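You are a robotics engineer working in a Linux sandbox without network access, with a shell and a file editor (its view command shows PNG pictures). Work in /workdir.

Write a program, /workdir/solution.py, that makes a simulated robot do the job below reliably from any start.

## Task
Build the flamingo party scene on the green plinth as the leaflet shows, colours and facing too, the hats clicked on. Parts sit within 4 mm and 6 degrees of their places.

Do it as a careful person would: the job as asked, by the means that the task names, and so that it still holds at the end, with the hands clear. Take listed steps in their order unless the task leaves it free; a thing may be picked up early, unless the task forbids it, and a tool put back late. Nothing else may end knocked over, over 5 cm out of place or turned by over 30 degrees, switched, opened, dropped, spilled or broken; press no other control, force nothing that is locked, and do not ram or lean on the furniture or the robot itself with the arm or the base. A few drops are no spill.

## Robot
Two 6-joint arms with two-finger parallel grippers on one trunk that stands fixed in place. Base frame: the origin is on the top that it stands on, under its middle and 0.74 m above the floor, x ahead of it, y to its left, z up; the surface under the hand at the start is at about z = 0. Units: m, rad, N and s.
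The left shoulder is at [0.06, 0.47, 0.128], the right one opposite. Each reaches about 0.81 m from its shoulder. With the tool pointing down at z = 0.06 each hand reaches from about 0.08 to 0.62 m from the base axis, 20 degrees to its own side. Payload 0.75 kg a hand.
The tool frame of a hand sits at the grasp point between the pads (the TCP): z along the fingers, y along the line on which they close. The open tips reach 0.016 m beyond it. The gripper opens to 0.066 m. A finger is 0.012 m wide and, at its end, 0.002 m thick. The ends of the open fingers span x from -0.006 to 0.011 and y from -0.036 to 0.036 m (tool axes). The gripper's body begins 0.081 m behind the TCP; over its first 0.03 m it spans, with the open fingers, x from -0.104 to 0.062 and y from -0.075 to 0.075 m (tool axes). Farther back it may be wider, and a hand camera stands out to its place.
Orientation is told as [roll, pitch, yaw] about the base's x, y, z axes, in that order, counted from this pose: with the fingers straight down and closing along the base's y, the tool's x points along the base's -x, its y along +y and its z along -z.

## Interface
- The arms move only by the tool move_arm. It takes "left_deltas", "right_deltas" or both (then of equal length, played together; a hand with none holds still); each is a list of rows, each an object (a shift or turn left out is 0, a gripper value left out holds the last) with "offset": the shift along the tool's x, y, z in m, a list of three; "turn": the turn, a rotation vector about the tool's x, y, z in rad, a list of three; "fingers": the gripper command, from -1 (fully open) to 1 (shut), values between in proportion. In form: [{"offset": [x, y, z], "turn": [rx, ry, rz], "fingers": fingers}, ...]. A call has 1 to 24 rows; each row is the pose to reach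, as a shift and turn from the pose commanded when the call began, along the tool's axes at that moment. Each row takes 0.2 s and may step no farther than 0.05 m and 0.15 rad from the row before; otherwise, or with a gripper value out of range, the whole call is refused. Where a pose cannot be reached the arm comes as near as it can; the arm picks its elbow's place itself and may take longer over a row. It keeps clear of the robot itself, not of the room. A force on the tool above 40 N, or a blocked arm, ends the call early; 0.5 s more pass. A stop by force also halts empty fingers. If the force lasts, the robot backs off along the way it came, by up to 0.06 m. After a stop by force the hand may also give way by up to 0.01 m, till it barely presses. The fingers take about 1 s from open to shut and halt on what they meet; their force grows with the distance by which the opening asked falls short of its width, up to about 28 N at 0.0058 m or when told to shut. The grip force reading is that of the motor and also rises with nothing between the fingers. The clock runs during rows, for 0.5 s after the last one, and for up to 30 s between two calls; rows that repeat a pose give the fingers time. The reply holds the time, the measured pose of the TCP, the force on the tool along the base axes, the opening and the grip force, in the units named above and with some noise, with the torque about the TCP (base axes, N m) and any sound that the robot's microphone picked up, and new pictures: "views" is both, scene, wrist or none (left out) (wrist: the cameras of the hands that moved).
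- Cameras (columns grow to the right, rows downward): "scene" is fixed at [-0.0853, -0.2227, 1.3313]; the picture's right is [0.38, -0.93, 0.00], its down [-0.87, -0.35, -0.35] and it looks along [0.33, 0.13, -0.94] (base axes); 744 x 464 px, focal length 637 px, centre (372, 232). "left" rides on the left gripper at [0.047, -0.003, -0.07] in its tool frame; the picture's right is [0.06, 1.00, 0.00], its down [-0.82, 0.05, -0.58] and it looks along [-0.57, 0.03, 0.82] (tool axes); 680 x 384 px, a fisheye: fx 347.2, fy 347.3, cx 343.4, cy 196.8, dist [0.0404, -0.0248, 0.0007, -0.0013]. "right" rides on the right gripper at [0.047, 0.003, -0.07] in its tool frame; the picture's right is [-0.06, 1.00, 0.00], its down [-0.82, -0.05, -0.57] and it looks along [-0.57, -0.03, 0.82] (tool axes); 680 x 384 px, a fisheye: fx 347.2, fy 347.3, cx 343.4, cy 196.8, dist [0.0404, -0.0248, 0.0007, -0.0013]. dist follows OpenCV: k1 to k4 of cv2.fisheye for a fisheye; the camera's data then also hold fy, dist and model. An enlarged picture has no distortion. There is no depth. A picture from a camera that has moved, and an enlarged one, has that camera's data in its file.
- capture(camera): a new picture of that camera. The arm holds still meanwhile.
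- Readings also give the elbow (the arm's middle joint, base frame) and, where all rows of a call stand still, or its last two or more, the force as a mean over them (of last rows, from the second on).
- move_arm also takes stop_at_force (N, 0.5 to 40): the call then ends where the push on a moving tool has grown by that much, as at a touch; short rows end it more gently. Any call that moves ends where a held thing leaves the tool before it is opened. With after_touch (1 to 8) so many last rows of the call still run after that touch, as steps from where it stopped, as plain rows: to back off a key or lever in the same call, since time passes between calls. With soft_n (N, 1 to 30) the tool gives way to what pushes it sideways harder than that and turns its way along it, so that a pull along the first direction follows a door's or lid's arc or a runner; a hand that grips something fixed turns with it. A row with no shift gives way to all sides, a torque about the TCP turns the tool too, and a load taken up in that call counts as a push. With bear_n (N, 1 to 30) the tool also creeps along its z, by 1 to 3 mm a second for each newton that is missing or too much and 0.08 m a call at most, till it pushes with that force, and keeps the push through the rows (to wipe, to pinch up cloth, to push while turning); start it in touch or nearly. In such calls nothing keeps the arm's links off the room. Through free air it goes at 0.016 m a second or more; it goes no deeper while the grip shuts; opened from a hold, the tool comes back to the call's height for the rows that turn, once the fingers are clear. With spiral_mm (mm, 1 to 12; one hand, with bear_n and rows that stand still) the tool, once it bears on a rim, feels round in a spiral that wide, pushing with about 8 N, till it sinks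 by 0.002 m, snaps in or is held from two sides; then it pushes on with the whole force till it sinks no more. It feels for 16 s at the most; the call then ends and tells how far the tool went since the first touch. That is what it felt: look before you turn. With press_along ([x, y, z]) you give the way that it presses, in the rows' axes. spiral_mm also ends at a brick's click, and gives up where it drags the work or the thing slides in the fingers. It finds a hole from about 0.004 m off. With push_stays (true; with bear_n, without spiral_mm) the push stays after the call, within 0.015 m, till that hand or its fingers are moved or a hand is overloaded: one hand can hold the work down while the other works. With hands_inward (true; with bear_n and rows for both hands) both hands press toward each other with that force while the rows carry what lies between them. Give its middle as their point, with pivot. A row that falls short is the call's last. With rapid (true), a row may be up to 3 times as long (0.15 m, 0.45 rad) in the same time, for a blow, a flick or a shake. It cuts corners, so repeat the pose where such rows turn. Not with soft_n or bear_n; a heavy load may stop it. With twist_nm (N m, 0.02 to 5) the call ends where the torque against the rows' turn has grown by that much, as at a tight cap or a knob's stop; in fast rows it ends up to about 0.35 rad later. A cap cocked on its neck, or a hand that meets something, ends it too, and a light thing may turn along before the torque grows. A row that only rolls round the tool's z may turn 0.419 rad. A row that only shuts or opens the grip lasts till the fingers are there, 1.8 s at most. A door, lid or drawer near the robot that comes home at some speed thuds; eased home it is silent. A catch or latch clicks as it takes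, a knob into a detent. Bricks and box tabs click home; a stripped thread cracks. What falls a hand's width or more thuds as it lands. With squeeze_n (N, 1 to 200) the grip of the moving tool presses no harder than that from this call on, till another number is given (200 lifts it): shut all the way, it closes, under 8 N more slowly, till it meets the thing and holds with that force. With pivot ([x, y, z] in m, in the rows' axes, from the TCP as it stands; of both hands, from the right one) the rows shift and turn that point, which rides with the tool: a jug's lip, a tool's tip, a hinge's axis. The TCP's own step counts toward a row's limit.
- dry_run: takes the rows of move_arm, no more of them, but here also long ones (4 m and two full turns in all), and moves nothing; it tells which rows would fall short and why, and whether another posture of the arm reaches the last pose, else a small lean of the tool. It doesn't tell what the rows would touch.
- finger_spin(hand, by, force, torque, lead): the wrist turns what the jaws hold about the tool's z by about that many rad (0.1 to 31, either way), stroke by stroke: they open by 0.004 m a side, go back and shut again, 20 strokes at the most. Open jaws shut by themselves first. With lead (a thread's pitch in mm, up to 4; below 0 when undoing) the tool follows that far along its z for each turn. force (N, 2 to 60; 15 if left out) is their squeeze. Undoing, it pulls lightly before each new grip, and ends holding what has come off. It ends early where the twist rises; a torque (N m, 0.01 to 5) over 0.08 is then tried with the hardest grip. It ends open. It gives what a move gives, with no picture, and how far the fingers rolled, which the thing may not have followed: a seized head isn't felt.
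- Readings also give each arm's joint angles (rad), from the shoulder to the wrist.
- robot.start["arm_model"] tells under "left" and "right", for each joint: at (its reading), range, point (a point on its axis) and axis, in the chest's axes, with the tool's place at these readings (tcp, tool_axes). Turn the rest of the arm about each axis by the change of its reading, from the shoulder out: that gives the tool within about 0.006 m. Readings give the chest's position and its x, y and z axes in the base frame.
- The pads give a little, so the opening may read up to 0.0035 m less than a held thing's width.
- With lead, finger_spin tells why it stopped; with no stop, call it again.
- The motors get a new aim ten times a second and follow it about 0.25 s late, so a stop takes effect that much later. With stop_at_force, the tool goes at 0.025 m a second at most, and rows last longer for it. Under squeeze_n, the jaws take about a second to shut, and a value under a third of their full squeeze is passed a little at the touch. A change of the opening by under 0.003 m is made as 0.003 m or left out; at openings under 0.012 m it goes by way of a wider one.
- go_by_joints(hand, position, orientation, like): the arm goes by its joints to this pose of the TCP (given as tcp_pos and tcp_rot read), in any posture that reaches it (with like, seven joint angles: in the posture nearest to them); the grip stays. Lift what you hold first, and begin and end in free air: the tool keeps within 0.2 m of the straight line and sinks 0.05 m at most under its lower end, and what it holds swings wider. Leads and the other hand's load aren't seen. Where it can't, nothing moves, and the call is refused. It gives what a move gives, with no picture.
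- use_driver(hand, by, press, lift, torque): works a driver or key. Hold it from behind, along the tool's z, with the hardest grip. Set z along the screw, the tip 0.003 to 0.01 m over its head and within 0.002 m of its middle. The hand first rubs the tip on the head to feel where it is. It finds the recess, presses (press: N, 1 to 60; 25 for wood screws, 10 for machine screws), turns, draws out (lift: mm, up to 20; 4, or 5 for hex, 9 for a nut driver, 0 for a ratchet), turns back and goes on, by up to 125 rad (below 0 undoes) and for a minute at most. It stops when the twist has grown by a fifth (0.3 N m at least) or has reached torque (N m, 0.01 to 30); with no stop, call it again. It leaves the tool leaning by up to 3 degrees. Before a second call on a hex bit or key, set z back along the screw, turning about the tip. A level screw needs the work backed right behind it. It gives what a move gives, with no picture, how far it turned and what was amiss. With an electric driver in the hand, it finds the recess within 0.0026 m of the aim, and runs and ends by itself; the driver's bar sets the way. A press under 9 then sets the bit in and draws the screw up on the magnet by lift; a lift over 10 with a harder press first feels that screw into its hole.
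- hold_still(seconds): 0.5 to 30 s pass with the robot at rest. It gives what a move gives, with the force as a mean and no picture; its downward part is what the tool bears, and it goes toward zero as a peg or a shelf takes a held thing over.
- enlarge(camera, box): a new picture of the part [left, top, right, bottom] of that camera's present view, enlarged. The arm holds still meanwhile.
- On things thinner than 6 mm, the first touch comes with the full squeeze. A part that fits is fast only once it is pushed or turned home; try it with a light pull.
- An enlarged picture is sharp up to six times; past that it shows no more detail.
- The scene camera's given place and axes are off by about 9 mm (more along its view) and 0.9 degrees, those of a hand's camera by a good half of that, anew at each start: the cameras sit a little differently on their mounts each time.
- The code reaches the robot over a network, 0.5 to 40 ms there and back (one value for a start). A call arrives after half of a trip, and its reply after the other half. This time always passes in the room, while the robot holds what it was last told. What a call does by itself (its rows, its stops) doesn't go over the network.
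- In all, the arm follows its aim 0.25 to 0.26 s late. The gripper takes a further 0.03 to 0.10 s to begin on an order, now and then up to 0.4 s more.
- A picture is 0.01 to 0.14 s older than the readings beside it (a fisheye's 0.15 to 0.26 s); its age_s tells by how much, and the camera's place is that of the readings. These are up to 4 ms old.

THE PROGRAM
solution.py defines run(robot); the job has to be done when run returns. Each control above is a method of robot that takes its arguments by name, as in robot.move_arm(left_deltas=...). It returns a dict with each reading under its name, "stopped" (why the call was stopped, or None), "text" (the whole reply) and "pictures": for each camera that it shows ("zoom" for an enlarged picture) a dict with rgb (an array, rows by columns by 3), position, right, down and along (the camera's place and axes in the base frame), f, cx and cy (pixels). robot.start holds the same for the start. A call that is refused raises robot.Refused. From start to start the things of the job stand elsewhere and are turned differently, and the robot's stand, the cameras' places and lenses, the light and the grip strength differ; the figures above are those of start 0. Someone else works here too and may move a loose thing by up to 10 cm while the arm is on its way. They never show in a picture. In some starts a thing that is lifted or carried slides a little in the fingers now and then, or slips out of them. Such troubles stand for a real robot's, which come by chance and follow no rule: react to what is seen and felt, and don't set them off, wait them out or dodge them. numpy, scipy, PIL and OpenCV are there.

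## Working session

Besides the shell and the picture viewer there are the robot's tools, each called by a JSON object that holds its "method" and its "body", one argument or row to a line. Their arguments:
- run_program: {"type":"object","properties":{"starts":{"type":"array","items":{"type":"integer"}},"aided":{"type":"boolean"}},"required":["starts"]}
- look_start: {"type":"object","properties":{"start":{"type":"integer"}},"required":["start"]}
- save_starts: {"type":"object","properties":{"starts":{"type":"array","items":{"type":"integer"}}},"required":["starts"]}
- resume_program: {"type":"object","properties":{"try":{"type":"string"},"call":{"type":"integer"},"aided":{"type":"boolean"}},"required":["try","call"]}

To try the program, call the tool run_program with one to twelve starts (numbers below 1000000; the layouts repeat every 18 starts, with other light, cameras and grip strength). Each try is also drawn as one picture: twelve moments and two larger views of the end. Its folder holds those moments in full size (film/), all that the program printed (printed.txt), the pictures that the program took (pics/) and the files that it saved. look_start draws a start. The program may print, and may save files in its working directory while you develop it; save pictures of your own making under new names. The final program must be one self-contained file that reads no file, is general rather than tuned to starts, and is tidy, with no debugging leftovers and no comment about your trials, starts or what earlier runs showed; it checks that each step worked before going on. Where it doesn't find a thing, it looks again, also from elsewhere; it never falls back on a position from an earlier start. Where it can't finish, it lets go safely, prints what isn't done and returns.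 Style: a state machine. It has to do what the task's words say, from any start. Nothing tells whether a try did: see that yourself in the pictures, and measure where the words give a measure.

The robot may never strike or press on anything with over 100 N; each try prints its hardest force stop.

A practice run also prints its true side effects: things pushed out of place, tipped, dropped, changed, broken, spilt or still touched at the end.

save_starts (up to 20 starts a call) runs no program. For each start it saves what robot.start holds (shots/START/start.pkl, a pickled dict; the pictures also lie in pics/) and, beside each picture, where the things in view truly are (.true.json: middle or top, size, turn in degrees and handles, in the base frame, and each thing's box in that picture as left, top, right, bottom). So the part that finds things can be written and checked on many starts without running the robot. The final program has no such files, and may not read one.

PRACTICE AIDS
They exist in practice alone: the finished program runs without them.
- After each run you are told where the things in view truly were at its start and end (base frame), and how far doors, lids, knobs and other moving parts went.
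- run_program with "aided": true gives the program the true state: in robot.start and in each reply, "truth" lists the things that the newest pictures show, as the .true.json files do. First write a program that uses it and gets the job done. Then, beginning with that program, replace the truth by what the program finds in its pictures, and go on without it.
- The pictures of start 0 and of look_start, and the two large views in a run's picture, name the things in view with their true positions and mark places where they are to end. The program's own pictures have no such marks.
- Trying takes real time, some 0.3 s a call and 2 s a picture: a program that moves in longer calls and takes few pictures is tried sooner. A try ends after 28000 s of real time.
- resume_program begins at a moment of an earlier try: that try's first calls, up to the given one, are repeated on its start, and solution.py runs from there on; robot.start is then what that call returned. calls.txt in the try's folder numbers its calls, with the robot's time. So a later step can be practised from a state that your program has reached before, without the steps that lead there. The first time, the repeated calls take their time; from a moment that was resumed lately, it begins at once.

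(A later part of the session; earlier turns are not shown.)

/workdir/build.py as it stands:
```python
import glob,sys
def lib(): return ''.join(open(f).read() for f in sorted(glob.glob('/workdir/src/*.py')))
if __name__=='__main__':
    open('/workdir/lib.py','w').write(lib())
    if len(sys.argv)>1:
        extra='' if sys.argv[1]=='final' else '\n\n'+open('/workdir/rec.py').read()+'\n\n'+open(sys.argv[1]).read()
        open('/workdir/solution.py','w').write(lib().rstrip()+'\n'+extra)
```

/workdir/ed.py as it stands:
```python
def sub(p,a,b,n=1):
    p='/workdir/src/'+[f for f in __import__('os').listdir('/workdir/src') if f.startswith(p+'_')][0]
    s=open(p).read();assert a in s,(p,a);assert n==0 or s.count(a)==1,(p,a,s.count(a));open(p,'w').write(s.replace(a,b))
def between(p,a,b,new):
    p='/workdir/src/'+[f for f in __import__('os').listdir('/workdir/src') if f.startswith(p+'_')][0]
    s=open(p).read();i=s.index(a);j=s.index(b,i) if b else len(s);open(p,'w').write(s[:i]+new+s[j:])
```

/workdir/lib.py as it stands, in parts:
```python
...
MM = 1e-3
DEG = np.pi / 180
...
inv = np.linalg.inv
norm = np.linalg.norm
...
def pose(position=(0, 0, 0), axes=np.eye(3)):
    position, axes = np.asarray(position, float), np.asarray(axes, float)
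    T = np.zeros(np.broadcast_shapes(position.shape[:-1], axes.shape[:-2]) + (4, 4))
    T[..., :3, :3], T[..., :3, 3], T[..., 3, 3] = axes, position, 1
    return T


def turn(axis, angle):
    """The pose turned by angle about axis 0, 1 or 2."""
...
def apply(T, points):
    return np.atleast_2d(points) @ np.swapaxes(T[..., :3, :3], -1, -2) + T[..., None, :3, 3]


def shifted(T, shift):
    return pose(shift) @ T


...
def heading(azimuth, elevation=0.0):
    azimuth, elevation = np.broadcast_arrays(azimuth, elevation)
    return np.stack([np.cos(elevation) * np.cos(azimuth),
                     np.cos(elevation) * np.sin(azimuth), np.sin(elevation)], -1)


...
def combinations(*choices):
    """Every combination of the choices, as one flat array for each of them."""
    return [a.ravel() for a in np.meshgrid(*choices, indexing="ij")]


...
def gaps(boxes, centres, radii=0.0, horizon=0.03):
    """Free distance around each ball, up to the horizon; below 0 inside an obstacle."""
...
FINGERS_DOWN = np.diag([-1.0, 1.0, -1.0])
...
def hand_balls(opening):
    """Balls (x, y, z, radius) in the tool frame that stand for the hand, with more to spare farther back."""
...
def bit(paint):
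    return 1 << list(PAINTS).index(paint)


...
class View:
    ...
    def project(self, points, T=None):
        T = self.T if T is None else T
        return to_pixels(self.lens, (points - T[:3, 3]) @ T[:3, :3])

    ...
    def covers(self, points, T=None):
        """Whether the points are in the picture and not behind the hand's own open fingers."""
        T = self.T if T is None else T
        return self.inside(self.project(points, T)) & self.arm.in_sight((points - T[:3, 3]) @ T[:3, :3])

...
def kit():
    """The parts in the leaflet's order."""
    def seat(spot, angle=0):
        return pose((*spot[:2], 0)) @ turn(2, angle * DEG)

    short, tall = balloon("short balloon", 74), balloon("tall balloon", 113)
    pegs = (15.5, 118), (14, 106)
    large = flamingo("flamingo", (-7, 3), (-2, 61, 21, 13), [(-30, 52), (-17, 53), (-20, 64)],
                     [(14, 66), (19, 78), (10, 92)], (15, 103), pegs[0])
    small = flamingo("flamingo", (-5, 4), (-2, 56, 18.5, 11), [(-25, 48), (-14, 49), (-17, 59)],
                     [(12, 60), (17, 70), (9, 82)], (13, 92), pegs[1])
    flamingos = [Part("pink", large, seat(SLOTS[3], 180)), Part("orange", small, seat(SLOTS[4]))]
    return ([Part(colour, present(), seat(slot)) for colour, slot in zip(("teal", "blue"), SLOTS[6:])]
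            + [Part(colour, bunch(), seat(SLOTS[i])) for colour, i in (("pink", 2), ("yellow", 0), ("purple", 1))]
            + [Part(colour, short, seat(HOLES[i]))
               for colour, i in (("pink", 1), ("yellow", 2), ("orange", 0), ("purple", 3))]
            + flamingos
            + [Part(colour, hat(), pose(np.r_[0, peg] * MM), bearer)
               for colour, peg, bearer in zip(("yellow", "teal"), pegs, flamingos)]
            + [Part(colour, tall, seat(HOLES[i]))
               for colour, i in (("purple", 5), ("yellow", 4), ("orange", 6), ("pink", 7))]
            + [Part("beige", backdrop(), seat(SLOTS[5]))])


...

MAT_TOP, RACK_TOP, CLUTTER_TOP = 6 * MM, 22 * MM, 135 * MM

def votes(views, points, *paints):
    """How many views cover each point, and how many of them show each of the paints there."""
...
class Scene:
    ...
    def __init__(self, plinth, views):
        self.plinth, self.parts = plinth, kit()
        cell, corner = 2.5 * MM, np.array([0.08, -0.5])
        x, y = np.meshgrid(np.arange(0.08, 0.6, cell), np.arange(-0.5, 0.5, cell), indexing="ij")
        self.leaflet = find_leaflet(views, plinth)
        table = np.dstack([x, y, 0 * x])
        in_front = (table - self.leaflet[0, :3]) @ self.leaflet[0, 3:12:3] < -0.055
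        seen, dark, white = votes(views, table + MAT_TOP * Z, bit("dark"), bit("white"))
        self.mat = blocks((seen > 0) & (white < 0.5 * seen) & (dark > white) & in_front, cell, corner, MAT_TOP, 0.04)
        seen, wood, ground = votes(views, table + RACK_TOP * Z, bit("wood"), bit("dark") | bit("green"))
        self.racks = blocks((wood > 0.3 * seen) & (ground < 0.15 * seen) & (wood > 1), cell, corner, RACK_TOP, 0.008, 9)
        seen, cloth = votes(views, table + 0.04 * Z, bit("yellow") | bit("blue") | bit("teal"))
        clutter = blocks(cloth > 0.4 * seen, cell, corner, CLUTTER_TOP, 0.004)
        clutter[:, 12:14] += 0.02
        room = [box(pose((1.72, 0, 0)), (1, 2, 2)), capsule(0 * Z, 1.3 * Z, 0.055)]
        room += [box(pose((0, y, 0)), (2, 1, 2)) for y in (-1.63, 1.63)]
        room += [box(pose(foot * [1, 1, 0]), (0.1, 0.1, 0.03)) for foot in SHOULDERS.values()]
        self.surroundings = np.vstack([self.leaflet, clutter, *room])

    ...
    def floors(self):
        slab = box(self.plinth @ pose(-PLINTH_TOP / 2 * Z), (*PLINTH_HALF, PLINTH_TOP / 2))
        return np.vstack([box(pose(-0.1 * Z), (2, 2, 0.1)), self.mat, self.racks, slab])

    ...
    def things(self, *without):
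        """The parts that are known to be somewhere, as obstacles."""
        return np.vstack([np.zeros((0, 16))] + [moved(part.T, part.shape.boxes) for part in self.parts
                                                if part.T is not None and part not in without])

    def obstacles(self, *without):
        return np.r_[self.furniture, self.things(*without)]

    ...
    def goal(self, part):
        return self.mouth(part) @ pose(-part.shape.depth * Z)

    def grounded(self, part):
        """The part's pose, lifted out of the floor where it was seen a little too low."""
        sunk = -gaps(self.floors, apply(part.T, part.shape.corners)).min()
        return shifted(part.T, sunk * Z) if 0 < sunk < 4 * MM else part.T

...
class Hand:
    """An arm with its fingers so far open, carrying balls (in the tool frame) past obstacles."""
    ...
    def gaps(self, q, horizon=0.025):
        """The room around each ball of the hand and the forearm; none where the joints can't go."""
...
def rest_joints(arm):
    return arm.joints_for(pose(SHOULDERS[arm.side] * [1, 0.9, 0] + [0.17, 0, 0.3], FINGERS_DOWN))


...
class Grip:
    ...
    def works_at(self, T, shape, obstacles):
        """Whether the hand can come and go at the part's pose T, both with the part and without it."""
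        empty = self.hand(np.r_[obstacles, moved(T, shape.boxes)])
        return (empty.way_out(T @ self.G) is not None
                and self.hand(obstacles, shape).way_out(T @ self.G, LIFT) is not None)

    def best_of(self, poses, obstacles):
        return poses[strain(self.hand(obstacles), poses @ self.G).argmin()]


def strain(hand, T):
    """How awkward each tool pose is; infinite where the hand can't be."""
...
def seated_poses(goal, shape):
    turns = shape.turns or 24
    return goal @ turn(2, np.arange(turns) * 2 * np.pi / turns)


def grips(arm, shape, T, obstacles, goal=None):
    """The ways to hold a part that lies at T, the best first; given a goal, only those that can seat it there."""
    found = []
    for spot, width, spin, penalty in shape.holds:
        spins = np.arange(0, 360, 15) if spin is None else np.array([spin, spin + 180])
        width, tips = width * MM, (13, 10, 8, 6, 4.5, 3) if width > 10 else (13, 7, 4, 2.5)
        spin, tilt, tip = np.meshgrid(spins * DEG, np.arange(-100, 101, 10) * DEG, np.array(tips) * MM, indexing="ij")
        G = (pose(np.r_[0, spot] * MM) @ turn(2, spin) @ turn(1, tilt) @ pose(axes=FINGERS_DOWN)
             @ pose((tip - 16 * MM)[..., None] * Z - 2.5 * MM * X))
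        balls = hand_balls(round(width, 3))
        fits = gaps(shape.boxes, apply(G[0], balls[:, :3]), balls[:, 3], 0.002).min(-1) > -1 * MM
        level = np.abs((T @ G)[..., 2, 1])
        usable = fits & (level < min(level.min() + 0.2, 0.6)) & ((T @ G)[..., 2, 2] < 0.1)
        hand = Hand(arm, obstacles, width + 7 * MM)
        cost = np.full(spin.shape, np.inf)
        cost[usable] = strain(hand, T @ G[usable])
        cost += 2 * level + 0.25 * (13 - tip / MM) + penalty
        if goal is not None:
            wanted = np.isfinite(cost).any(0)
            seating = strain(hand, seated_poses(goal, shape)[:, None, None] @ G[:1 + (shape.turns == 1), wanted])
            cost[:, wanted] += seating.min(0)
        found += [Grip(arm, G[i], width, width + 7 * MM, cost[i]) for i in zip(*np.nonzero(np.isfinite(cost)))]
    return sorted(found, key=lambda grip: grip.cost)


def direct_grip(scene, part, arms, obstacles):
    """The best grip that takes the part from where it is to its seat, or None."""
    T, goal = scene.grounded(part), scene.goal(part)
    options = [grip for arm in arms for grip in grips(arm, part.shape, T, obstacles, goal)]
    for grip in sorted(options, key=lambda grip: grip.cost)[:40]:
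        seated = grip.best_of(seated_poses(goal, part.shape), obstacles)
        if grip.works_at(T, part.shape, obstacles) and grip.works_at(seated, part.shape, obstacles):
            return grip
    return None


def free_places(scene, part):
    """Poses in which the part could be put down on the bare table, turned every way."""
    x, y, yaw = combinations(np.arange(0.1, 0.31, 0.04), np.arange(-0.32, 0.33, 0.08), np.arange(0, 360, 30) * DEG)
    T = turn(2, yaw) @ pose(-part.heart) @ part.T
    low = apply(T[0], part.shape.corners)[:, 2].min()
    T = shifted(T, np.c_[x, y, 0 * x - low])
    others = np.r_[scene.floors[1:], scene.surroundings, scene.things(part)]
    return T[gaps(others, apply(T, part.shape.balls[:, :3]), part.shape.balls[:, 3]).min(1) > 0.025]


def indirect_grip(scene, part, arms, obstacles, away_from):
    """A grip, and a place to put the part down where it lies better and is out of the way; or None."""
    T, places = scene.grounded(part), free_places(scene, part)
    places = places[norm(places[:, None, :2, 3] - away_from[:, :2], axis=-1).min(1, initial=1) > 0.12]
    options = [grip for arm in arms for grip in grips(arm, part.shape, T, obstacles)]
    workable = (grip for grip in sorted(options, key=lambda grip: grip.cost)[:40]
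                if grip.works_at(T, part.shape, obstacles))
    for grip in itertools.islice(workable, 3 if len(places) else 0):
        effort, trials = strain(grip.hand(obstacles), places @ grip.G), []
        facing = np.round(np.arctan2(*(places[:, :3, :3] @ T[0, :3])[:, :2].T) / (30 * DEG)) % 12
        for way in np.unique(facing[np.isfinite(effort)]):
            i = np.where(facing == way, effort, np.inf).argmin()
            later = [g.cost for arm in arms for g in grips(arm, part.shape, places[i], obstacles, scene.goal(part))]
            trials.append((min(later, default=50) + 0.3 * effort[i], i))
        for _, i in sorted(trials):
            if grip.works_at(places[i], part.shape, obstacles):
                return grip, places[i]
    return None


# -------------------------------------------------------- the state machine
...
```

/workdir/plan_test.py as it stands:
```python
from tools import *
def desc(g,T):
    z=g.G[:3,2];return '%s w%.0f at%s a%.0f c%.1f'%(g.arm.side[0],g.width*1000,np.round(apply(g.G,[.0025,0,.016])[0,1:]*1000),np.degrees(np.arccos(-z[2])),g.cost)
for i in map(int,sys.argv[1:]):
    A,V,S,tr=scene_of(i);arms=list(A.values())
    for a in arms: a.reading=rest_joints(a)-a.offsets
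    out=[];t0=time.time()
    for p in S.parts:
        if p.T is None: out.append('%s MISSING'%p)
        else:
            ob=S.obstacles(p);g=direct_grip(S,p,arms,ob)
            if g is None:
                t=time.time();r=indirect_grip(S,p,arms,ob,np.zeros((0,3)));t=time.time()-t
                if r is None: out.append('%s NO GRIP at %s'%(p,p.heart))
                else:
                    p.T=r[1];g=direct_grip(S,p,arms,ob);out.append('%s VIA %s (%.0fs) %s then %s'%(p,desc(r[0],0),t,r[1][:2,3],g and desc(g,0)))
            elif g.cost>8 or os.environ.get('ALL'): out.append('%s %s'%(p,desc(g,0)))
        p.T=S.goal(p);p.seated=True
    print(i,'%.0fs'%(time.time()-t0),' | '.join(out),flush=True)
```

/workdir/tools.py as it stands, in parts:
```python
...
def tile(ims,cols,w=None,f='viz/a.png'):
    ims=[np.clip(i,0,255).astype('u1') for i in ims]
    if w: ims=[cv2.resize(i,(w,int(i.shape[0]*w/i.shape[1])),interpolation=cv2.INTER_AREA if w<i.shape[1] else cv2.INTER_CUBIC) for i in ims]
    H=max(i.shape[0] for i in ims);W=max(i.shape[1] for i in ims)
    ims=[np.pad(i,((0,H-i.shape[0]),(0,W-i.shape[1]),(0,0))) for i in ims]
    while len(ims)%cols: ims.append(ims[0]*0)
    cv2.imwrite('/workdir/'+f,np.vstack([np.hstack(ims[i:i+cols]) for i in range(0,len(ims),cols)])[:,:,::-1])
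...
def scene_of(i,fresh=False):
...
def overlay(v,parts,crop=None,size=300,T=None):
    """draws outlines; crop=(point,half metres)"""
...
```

View /workdir/viz/a.png

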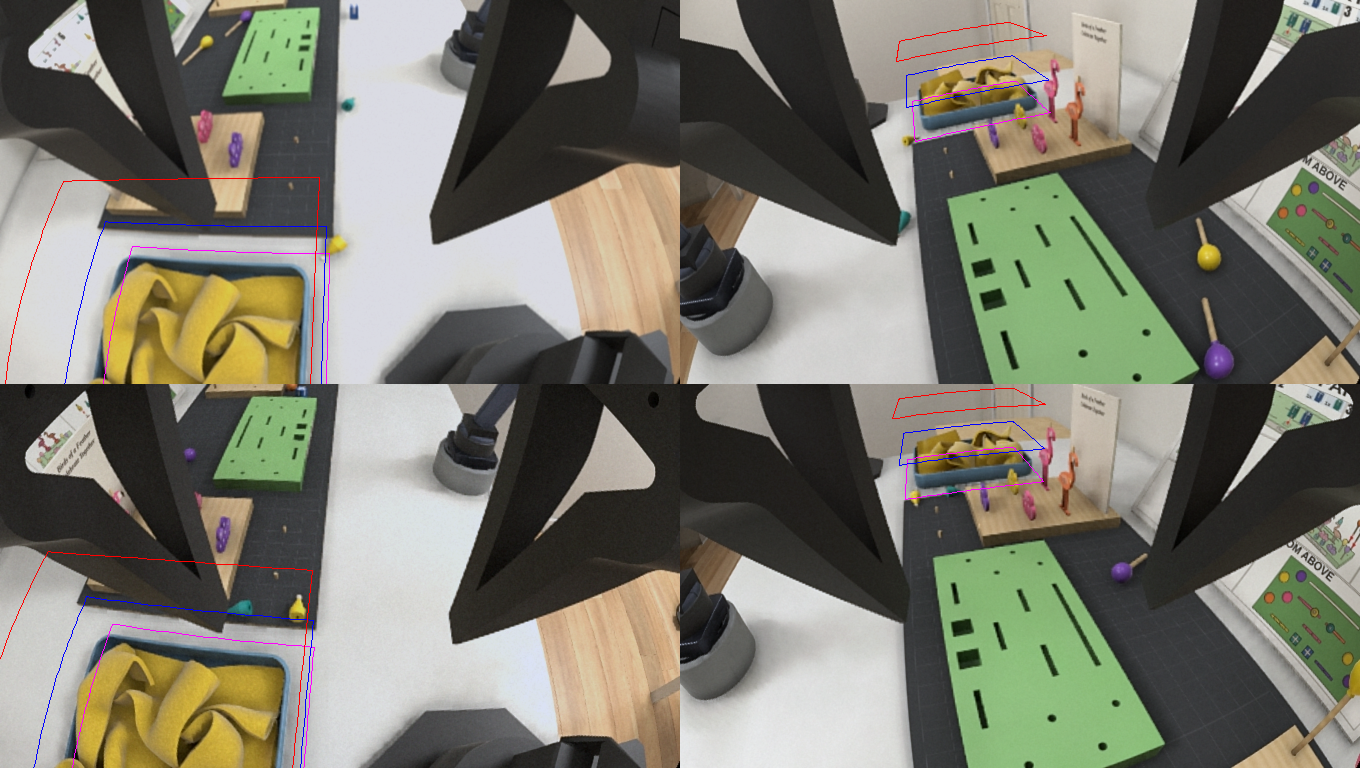

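```bash
cd /workdir && python3 - <<'E'
from ed import *
sub('h','22 * MM, 135 * MM','22 * MM, 75 * MM')
sub('h','clutter[:, 12:14] += 0.02','clutter[:, 12:14] += 0.006')
between('i','def grips(','def direct_grip','''def grips(arm, shape, T, obstacles, goal=None, skew=0, spare=7):
    """The ways to hold a part that lies at T; given a goal, only those that can seat it there.
    The fingers come with so many mm to spare, turned askew by so many degrees."""
    found = []
    for spot, width, spin, penalty in shape.holds:
        if skew and (spin is not None or width < 10):
            continue
        spins = np.arange(0, 360, 15) if spin is None else np.array([spin, spin + 180])
        width, tips = width * MM, (13, 10, 8, 6, 4.5, 3) if width > 10 else (13, 7, 4, 2.5)
        spin, tilt, tip = np.meshgrid(spins * DEG, np.arange(-110, 111, 10) * DEG, np.array(tips) * MM, indexing="ij")
        hold = pose(np.r_[0, spot] * MM) @ turn(2, spin)
        reach = pose(axes=FINGERS_DOWN) @ pose((tip - 16 * MM)[..., None] * Z - 2.5 * MM * X)
        G = hold @ turn(0, skew * DEG) @ turn(1, tilt) @ reach
        opening = width + (spare + abs(skew) / 15) * MM
        balls = hand_balls(round(opening if skew else width, 3))
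        fits = gaps(shape.boxes, apply(G[0], balls[:, :3]), balls[:, 3], 0.002).min(-1) > -1 * MM
        level = np.abs((T @ G)[..., 2, 1])
        usable = fits & (level < min(level.min() + 0.3, 0.6)) & ((T @ G)[..., 2, 2] < 0.1)
        hand = Hand(arm, obstacles, opening)
        cost = np.full(spin.shape, np.inf)
        cost[usable] = strain(hand, T @ G[usable])
        cost += 2 * level + 0.25 * (13 - tip / MM) + penalty
        if goal is not None:
            wanted = np.isfinite(cost).any(0)
            seating = strain(hand, seated_poses(goal, shape)[:, None, None] @ G[:1 + (shape.turns == 1), wanted])
            cost[:, wanted] += seating.min(0)
        found += [Grip(arm, G[i], width, opening, cost[i]) for i in zip(*np.nonzero(np.isfinite(cost)))]
    return found


def workable_grips(arms, shape, T, obstacles, **options):
    """The grips that the hand can reach and leave, the best first."""
    found = [grip for arm in arms for grip in grips(arm, shape, T, obstacles, **options)]
    return (grip for grip in sorted(found, key=lambda grip: grip.cost)[:40] if grip.works_at(T, shape, obstacles))


''')
between('i','def direct_grip','def free_places','''def direct_grip(scene, part, arms, obstacles):
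    """The best grip that takes the part from where it is to its seat, or None."""
    seats = seated_poses(scene.goal(part), part.shape)
    return next((grip for grip in workable_grips(arms, part.shape, scene.grounded(part), obstacles, goal=seats[0])
                 if grip.works_at(grip.best_of(seats, obstacles), part.shape, obstacles)), None)


def any_grips(scene, part, arms, obstacles):
    """Grips that can lift the part: plain ones first, then askew, then with little room to spare."""
    for spare, skew in itertools.product((7, 4), (0, 25, -25, 45, -45)):
        yield from itertools.islice(
            workable_grips(arms, part.shape, scene.grounded(part), obstacles, skew=skew, spare=spare), 2)


''')
between('i','def free_places',None,'''def free_places(scene, part):
    """Poses in which the part could be put down on the bare table: for each way to turn it, several."""
    T = pose(-part.heart) @ part.T
    if part.shape.turns == 0 and T[2, 2] > 0.5:
        T = turn(1, 83 * DEG) @ pose(-part.shape.heart)
    x, y = combinations(np.arange(0.12, 0.31, 0.04), np.arange(-0.32, 0.33, 0.04))
    low = apply(T, part.shape.corners)[:, 2].min()
    others = np.r_[scene.floors[1:], scene.surroundings, scene.things(part)]
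    for yaw in np.arange(0, 360, 30) * DEG:
        places = shifted(turn(2, yaw) @ T, np.c_[x, y, 0 * x - low])
        yield places[gaps(others, apply(places, part.shape.balls[:, :3]), part.shape.balls[:, 3]).min(1) > 0.025]


def indirect_grip(scene, part, arms, obstacles):
    """A grip, and a place to put the part down where it lies better and is out of the way; or None."""
    for grip in any_grips(scene, part, arms, obstacles):
        trials = []
        for places in free_places(scene, part):
            effort = strain(grip.hand(obstacles), places @ grip.G) - 30 * gaps(obstacles[len(scene.floors):], places[:, :3, 3], 0, 0.1)
            if np.isfinite(effort).any():
                place = places[effort.argmin()]
                later = [g.cost for arm in arms for g in grips(arm, part.shape, place, obstacles, scene.goal(part))]
                trials.append((min(later, default=50) + 0.3 * effort.min(), place))
        for _, place in sorted(trials, key=lambda trial: trial[0]):
            if grip.works_at(place, part.shape, obstacles):
                return grip, place
    return None


''')
E
sed -i 's/indirect_grip(S,p,arms,ob,np.zeros((0,3)))/indirect_grip(S,p,arms,ob)/' plan_test.py
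cat > t.py <<'E'
from tools import *
for i in (0,3,13):
    A,V,S,tr=scene_of(i,True)
    cell=MM*1.5
    x,y=np.meshgrid(np.arange(.15,.55,cell),np.arange(-.45,.35,cell),indexing='ij')
    for z in (.010,.014):
        P=np.dstack([x,y,0*x+z])
        seen,wood=votes(V,P,bit('wood'))
        m=(wood>.4*seen)&(wood>1)&(gaps(S.floors[2:],P)>.008)&(gaps(S.things(),P)>.006)
        n,l,st,c=cv2.connectedComponentsWithStats(m.astype('u1'))
        print(i,z,[(np.round(apply(inv(S.plinth),np.r_[c[k][::-1]*cell+[.15,-.45],0])[0,:2]*1000),st[k,4]) for k in range(1,n)])
E
export OMP_NUM_THREADS=1 OPENBLAS_NUM_THREADS=1; rm -f cache/scene*.pkl; (python3 plan_test.py 0 1 2 3 4 5 6 7 8 > a.txt) & sleep 3; python3 plan_test.py $(seq 9 17) > b.txt; wait; cat a.txt b.txt | sed 's/ | beige backdrop MISSING//; s/short balloon/sb/g'; python3 t.py
```

```text
0 12s pink sb VIA r w20 at[ 0. 63.] a108 c4.6 (4s) [ 0.18 -0.26] then r w20 at[ 0. 53.] a40 c1.8 | orange sb VIA r w20 at[ 2. 62.] a90 c3.7 (3s) [ 0.13 -0.09] then l w20 at[-0. 54.] a50 c2.1
1 7s yellow sb VIA r w20 at[-0. 64.] a110 c3.8 (2s) [ 0.07 -0.24] then r w20 at[ 1. 60.] a60 c4.0 | yellow hat VIA l w16 at[-1.  6.] a108 c5.8 (1s) [0.12 0.21] then l w16 at[0. 4.] a80 c4.5
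2 4s beige backdrop MISSING
3 4s purple sb r w5 at[ 0. 35.] a70 c8.2
4 8s orange sb VIA r w20 at[ 1. 62.] a90 c4.4 (3s) [ 0.11 -0.24] then r w20 at[-0. 60.] a60 c5.1 | purple sb l w20 at[ 0. 62.] a80 c8.2
5 11s pink sb VIA r w20 at[ 2. 64.] a100 c4.2 (3s) [ 0.13 -0.09] then l w20 at[-0. 56.] a50 c3.2 | orange sb VIA r w5 at[-1. 35.] a80 c6.0 (2s) [ 0.14 -0.22] then r w20 at[ 0. 60.] a60 c3.9 | teal hat VIA l w16 at[-0.  7.] a110 c3.6 (1s) [0.12 0.13] then r w16 at[-0.  3.] a70 c4.6
6 4s teal present MISSING
7 10s yellow sb VIA r w20 at[-0. 64.] a100 c2.6 (3s) [ 0.18 -0.27] then r w20 at[ 0. 60.] a60 c3.9 | orange sb VIA r w20 at[ 1. 62.] a90 c4.0 (3s) [ 0.13 -0.09] then l w20 at[-0. 58.] a60 c3.5
8 5s teal present VIA r w16 at[-0. 24.] a110 c3.2 (1s) [ 0.17 -0.11] then r w16 at[-0. 20.] a40 c5.6 | pink sb r w5 at[-0. 22.] a50 c8.5
9 8s yellow sb VIA l w20 at[-1. 64.] a110 c5.1 (3s) [0.13 0.26] then l w20 at[ 0. 60.] a70 c3.9
10 13s teal present MISSING | pink sb VIA r w5 at[-0. 36.] a100 c5.9 (3s) [ 0.17 -0.24] then r w20 at[ 0. 56.] a50 c2.8 | yellow sb VIA r w20 at[-0. 65.] a110 c3.2 (2s) [ 0.17 -0.24] then r w20 at[ 0. 60.] a60 c3.8 | purple sb VIA l w20 at[-1. 61.] a70 c4.2 (2s) [ 0.12 -0.12] then r w20 at[ 0. 60.] a70 c3.9 | teal hat VIA l w16 at[-0.  7.] a110 c3.1 (1s) [0.12 0.13] then r w16 at[-0.  3.] a70 c4.5
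11 11s yellow sb VIA r w20 at[-0. 62.] a90 c2.6 (2s) [ 0.14 -0.26] then r w20 at[ 0. 60.] a70 c3.9 | orange sb VIA r w20 at[-0. 62.] a90 c2.3 (2s) [ 0.17 -0.23] then r w20 at[ 0. 57.] a50 c3.7 | purple sb r w5 at[ 0. 22.] a60 c8.7 | teal hat VIA l w16 at[1. 4.] a72 c5.3 (1s) [0.12 0.25] then l w16 at[0. 4.] a60 c5.3
12 13s orange sb VIA r w20 at[ 1. 63.] a100 c4.1 (3s) [ 0.14 -0.1 ] then l w20 at[-0. 60.] a60 c3.9 | purple sb VIA r w5 at[-1. 36.] a90 c7.3 (3s) [ 0.13 -0.25] then r w20 at[ 0. 60.] a70 c4.2 | teal hat VIA l w16 at[-1.  6.] a110 c4.0 (1s) [0.12 0.13] then r w16 at[-1.  4.] a80 c5.6
13 6s teal present MISSING | yellow hat VIA r w16 at[-2.  4.] a72 c3.9 (1s) [0.12 0.13] then l w16 at[0. 6.] a100 c4.7 | teal hat NO GRIP at [0.02 0.07 0.01]
14 8s yellow sb VIA r w20 at[ 0. 65.] a110 c3.2 (3s) [ 0.11 -0.12] then r w20 at[-0. 60.] a60 c4.0
15 9s yellow sb VIA r w5 at[-0. 36.] a90 c5.5 (3s) [ 0.18 -0.26] then r w20 at[ 0. 60.] a60 c3.8 | teal hat VIA l w16 at[1. 6.] a100 c4.0 (1s) [0.16 0.13] then r w16 at[-0.  4.] a80 c4.5
16 8s yellow sb VIA r w20 at[-1. 64.] a110 c5.6 (2s) [ 0.06 -0.22] then r w20 at[ 0. 58.] a60 c3.8 | teal hat VIA l w16 at[-0.  7.] a110 c3.2 (1s) [0.12 0.13] then r w16 at[-0.  3.] a70 c4.6
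17 8s orange sb VIA r w5 at[ 0. 36.] a90 c6.0 (3s) [ 0.15 -0.06] then l w20 at[-0. 60.] a60 c3.7
0 0.01 [(array([-50., 200.]), np.int32(14)), (array([-51., 270.]), np.int32(15)), (array([-48., 377.]), np.int32(1)), (array([ 15., 321.]), np.int32(21)), (array([ 25., 385.]), np.int32(2)), (array([ 24., 389.]), np.int32(1)), (array([ 28., 393.]), np.int32(10)), (array([  45., -327.]), np.int32(26)), (array([  78., -333.]), np.int32(119)), (array([113., 387.]), np.int32(4)), (array([117., 393.]), np.int32(3)), (array([ 143., -338.]), np.int32(26)), (array([ 141., -329.]), np.int32(1)), (array([ 153., -331.]), np.int32(1)), (array([ 156., -328.]), np.int32(4)), (array([179., 176.]), np.int32(262)), (array([173., 213.]), np.int32(9)), (array([172., 218.]), np.int32(1)), (array([173., 227.]), np.int32(16)), (array([172., 260.]), np.int32(2)), (array([181., 301.]), np.int32(151)), (array([175., 230.]), np.int32(1)), (array([178., 206.]), np.int32(1)), (array([ 184., -235.]), np.int32(465)), (array([ 209., -313.]), np.int32(3)), (array([ 211., -319.]), np.int32(3)), (array([ 214., -317.]), np.int32(2))]
0 0.014 [(array([-73., 392.]), np.int32(1)), (array([-51., 199.]), np.int32(9)), (array([-51., 267.]), np.int32(8)), (array([-52., 272.]), np.int32(2)), (array([ 21., 320.]), np.int32(1)), (array([ 25., 389.]), np.int32(22)), (array([  80., -331.]), np.int32(43)), (array([113., 389.]), np.int32(14)), (array([ 148., -333.]), np.int32(62)), (array([ 145., -340.]), np.int32(1)), (array([ 151., -341.]), np.int32(1)), (array([179., 169.]), np.int32(170)), (array([172., 187.]), np.int32(7)), (array([171., 193.]), np.int32(1)), (array([171., 196.]), np.int32(1)), (array([173., 202.]), np.int32(7)), (array([172., 226.]), np.int32(1)), (array([172., 229.]), np.int32(1)), (array([172., 286.]),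 np.int32(1)), (array([172., 289.]), np.int32(1)), (array([180., 304.]), np.int32(118)), (array([ 183., -238.]), np.int32(223)), (array([184., 181.]), np.int32(2)), (array([186., 289.]), np.int32(1)), (array([187., 292.]), np.int32(1)), (array([190., 295.]), np.int32(4)), (array([ 211., -316.]), np.int32(1))]
3 0.01 [(array([-50., 200.]), np.int32(12)), (array([-50., 270.]), np.int32(14)), (array([ 19., 321.]), np.int32(70)), (array([  28., -328.]), np.int32(28)), (array([ 17., 394.]), np.int32(1)), (array([ 26., 386.]), np.int32(4)), (array([ 28., 392.]), np.int32(10)), (array([  62., -330.]), np.int32(58)), (array([  49., -327.]), np.int32(1)), (array([  52., -327.]), np.int32(2)), (array([ 48., 319.]), np.int32(1)), (array([ 51., 319.]), np.int32(1)), (array([114., 388.]), np.int32(16)), (array([ 148., -327.]), np.int32(1)), (array([ 162., -327.]), np.int32(8)), (array([157., -28.]), np.int32(2)), (array([161., -22.]), np.int32(1)), (array([178., 178.]), np.int32(271)), (array([174., 226.]), np.int32(27)), (array([173., 260.]), np.int32(7)), (array([179., 299.]), np.int32(186)), (array([174., 215.]), np.int32(1)), (array([173., 240.]), np.int32(7)), (array([ 181., -323.]), np.int32(4)), (array([ 184., -234.]), np.int32(406)), (array([181., 196.]), np.int32(4)), (array([180., 209.]), np.int32(2)), (array([ 193., -349.]), np.int32(16)), (array([186., 183.]), np.int32(3)), (array([187., 208.]), np.int32(2)), (array([ 193., -240.]), np.int32(7)), (array([192., 295.]), np.int32(1)), (array([ 198., -272.]), np.int32(1)), (array([ 203., -346.]), np.int32(1)), (array([ 206., -280.]), np.int32(3))]
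3 0.014 [(array([-51., 197.]), np.int32(6)), (array([-51., 266.]), np.int32(10)), (array([  8., 319.]), np.int32(2)), (array([ 19., 319.]), np.int32(11)), (array([  23., -328.]), np.int32(11)), (array([ 22., 386.]), np.int32(7)), (array([  31., -332.]), np.int32(6)), (array([ 26., 391.]), np.int32(14)), (array([  39., -334.]), np.int32(12)), (array([ 37., 319.]), np.int32(10)), (array([  37., -330.]), np.int32(1)), (array([  41., -329.]), np.int32(1)), (array([  55., -329.]), np.int32(19)), (array([  47., -329.]), np.int32(1)), (array([ 46., 319.]), np.int32(1)), (array([103., -73.]), np.int32(1)), (array([104., -70.]), np.int32(2)), (array([114., 389.]), np.int32(25)), (array([161.,   9.]), np.int32(5)), (array([178., 171.]), np.int32(178)), (array([172., 205.]), np.int32(2)), (array([172., 209.]), np.int32(1)), (array([171., 212.]), np.int32(1)), (array([171., 221.]), np.int32(1)), (array([171., 224.]), np.int32(1)), (array([171., 227.]), np.int32(1)), (array([178., 301.]), np.int32(143)), (array([175., 201.]), np.int32(2)), (array([175., 205.]), np.int32(2)), (array([174., 281.]), np.int32(1)), (array([176., 188.]), np.int32(1)), (array([ 182., -293.]), np.int32(1)), (array([ 182., -284.]), np.int32(2)), (array([ 184., -270.]), np.int32(26)), (array([ 182., -257.]), np.int32(4)), (array([ 182., -205.]), np.int32(73)), (array([180., 283.]), np.int32(1)), (array([179., 286.]), np.int32(2)), (array([ 201., -346.]), np.int32(23)), (array([ 192., -271.]), np.int32(5)), (array([ 191., -239.]), np.int32(2)), (array([ 200., -272.]), np.int32(1)), (array([ 203., -278.]), np.int32(2)), (array([ 206., -349.]), np.int32(1))]
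13 0.01 [(array([-50., 200.]), np.int32(13)), (array([-50., 270.]), np.int32(13)), (array([-13., 382.]), np.int32(1)), (array([ 34., 322.]), np.int32(194)), (array([  38., -330.]), np.int32(122)), (array([ 23., 390.]), np.int32(33)), (array([ 56., 379.]), np.int32(1)), (array([ 69., 325.]), np.int32(1)), (array([ 89., 319.]), np.int32(1)), (array([109., 385.]), np.int32(1)), (array([113., 390.]), np.int32(1)), (array([115., 393.]), np.int32(1)), (array([ 134., -327.]), np.int32(1)), (array([ 156., -328.]), np.int32(32)), (array([ 184., -251.]), np.int32(237)), (array([191., 303.]), np.int32(36)), (array([191., 176.]), np.int32(49)), (array([191., 193.]), np.int32(3)), (array([189., 200.]), np.int32(1)), (array([190., 207.]), np.int32(3)), (array([189., 212.]), np.int32(2)), (array([190., 216.]), np.int32(2)), (array([191., 262.]), np.int32(1)), (array([189., 281.]), np.int32(1)), (array([190., 286.]), np.int32(3)), (array([192., 211.]), np.int32(1)), (array([192., 251.]), np.int32(1)), (array([193., 257.]), np.int32(2)), (array([196., 253.]), np.int32(2)), (array([200., 246.]), np.int32(3)), (array([210., 240.]), np.int32(16)), (array([211., 249.]), np.int32(30)), (array([207., 255.]), np.int32(2)), (array([218., 247.]), np.int32(1))]
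13 0.014 [(array([-50., 269.]), np.int32(13)), (array([-50., 196.]), np.int32(7)), (array([  4., 319.]), np.int32(2)), (array([ 10., 319.]), np.int32(4)), (array([ 16., 319.]), np.int32(2)), (array([ 22., 389.]), np.int32(35)), (array([  20., -327.]), np.int32(4)), (array([ 20., 319.]), np.int32(1)), (array([ 23., 319.]), np.int32(1)), (array([  31., -328.]), np.int32(11)), (array([ 36., 319.]), np.int32(8)), (array([  44., -327.]), np.int32(6)), (array([ 45., 319.]), np.int32(2)), (array([  53., -328.]), np.int32(5)), (array([ 58., 319.]), np.int32(11)), (array([  71., -327.]), np.int32(1)), (array([  75., -327.]), np.int32(2)), (array([ 92., 319.]), np.int32(3)), (array([112., 389.]), np.int32(9)), (array([ 183., -272.]), np.int32(1)), (array([ 183., -246.]), np.int32(2)), (array([ 183., -212.]), np.int32(1)), (array([ 183., -209.]), np.int32(1)), (array([ 183., -170.]), np.int32(1)), (array([190., 177.]), np.int32(17)), (array([191., 190.]), np.int32(1)), (array([189., 194.]), np.int32(1)), (array([189., 210.]), np.int32(2)), (array([192., 250.]), np.int32(3)), (array([191., 261.]), np.int32(8)), (array([189., 291.]), np.int32(2)), (array([189., 305.]), np.int32(5)), (array([198., 253.]), np.int32(3)), (array([198., 244.]), np.int32(1)), (array([207., 241.]), np.int32(9)), (array([202., 248.]), np.int32(3)), (array([209., 249.]), np.int32(18)), (array([215., 249.]), np.int32(2)), (array([218., 235.]), np.int32(1))]
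```

```bash
cd /workdir && cat > t.py <<'E'
from tools import *
A,V,S,tr=scene_of(13);arms=list(A.values())
for a in arms: a.reading=rest_joints(a)-a.offsets
for p in S.parts:
    if str(p)=='teal hat': break
    p.T=S.goal(p);p.seated=True
T=S.grounded(p);print(p.heart*1000,T[:3,2])
for r in (.055,.05,.045,.04):
    ob=S.obstacles(p);k=np.flatnonzero(ob[:,15]==.055 if r==.055 else ob[:,14]==.65);ob[k,15]=r
    for spare,skew in itertools.product((7,4),(0,25,-25,45,-45,60,-60)):
        G=[g for a in arms for g in grips(a,p.shape,T,ob,skew=skew,spare=spare)]
        if G: print(r,spare,skew,len(G),sum(g.works_at(T,p.shape,ob) for g in G[:10]),end='; ')
    print()
W=sorted([v for v in V if v.covers(np.array([[0,0,.03]]))[0]],key=lambda v:norm(v.eye))
ims=[]
for v in W[:3]+W[-1:]:
    im=v.rgb.copy()
    for z in(0,.04,.08,.12):
      for r,col in((.055,(255,0,0)),(.04,(0,255,0))):
        cv2.polylines(im,[(8*v.project(heading(np.arange(40)*9*DEG)*r+z*Z)).astype('i4')],True,col,1,cv2.LINE_AA,3)
    v.rgb=im;ims.append(overlay(v,[p],(np.array([0,0,.05]),.12),340))
tile(ims,4)
E
export OMP_NUM_THREADS=1 OPENBLAS_NUM_THREADS=1; python3 t.py
```

```text
[21.78 73.7   7.19] [-0.95 -0.24 -0.21]


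0.045 7 25 2 2; 0.045 4 25 3 3; 0.045 4 -25 1 1; 
0.04 7 25 3 3; 0.04 4 25 3 3; 0.04 4 -25 1 1; 
```

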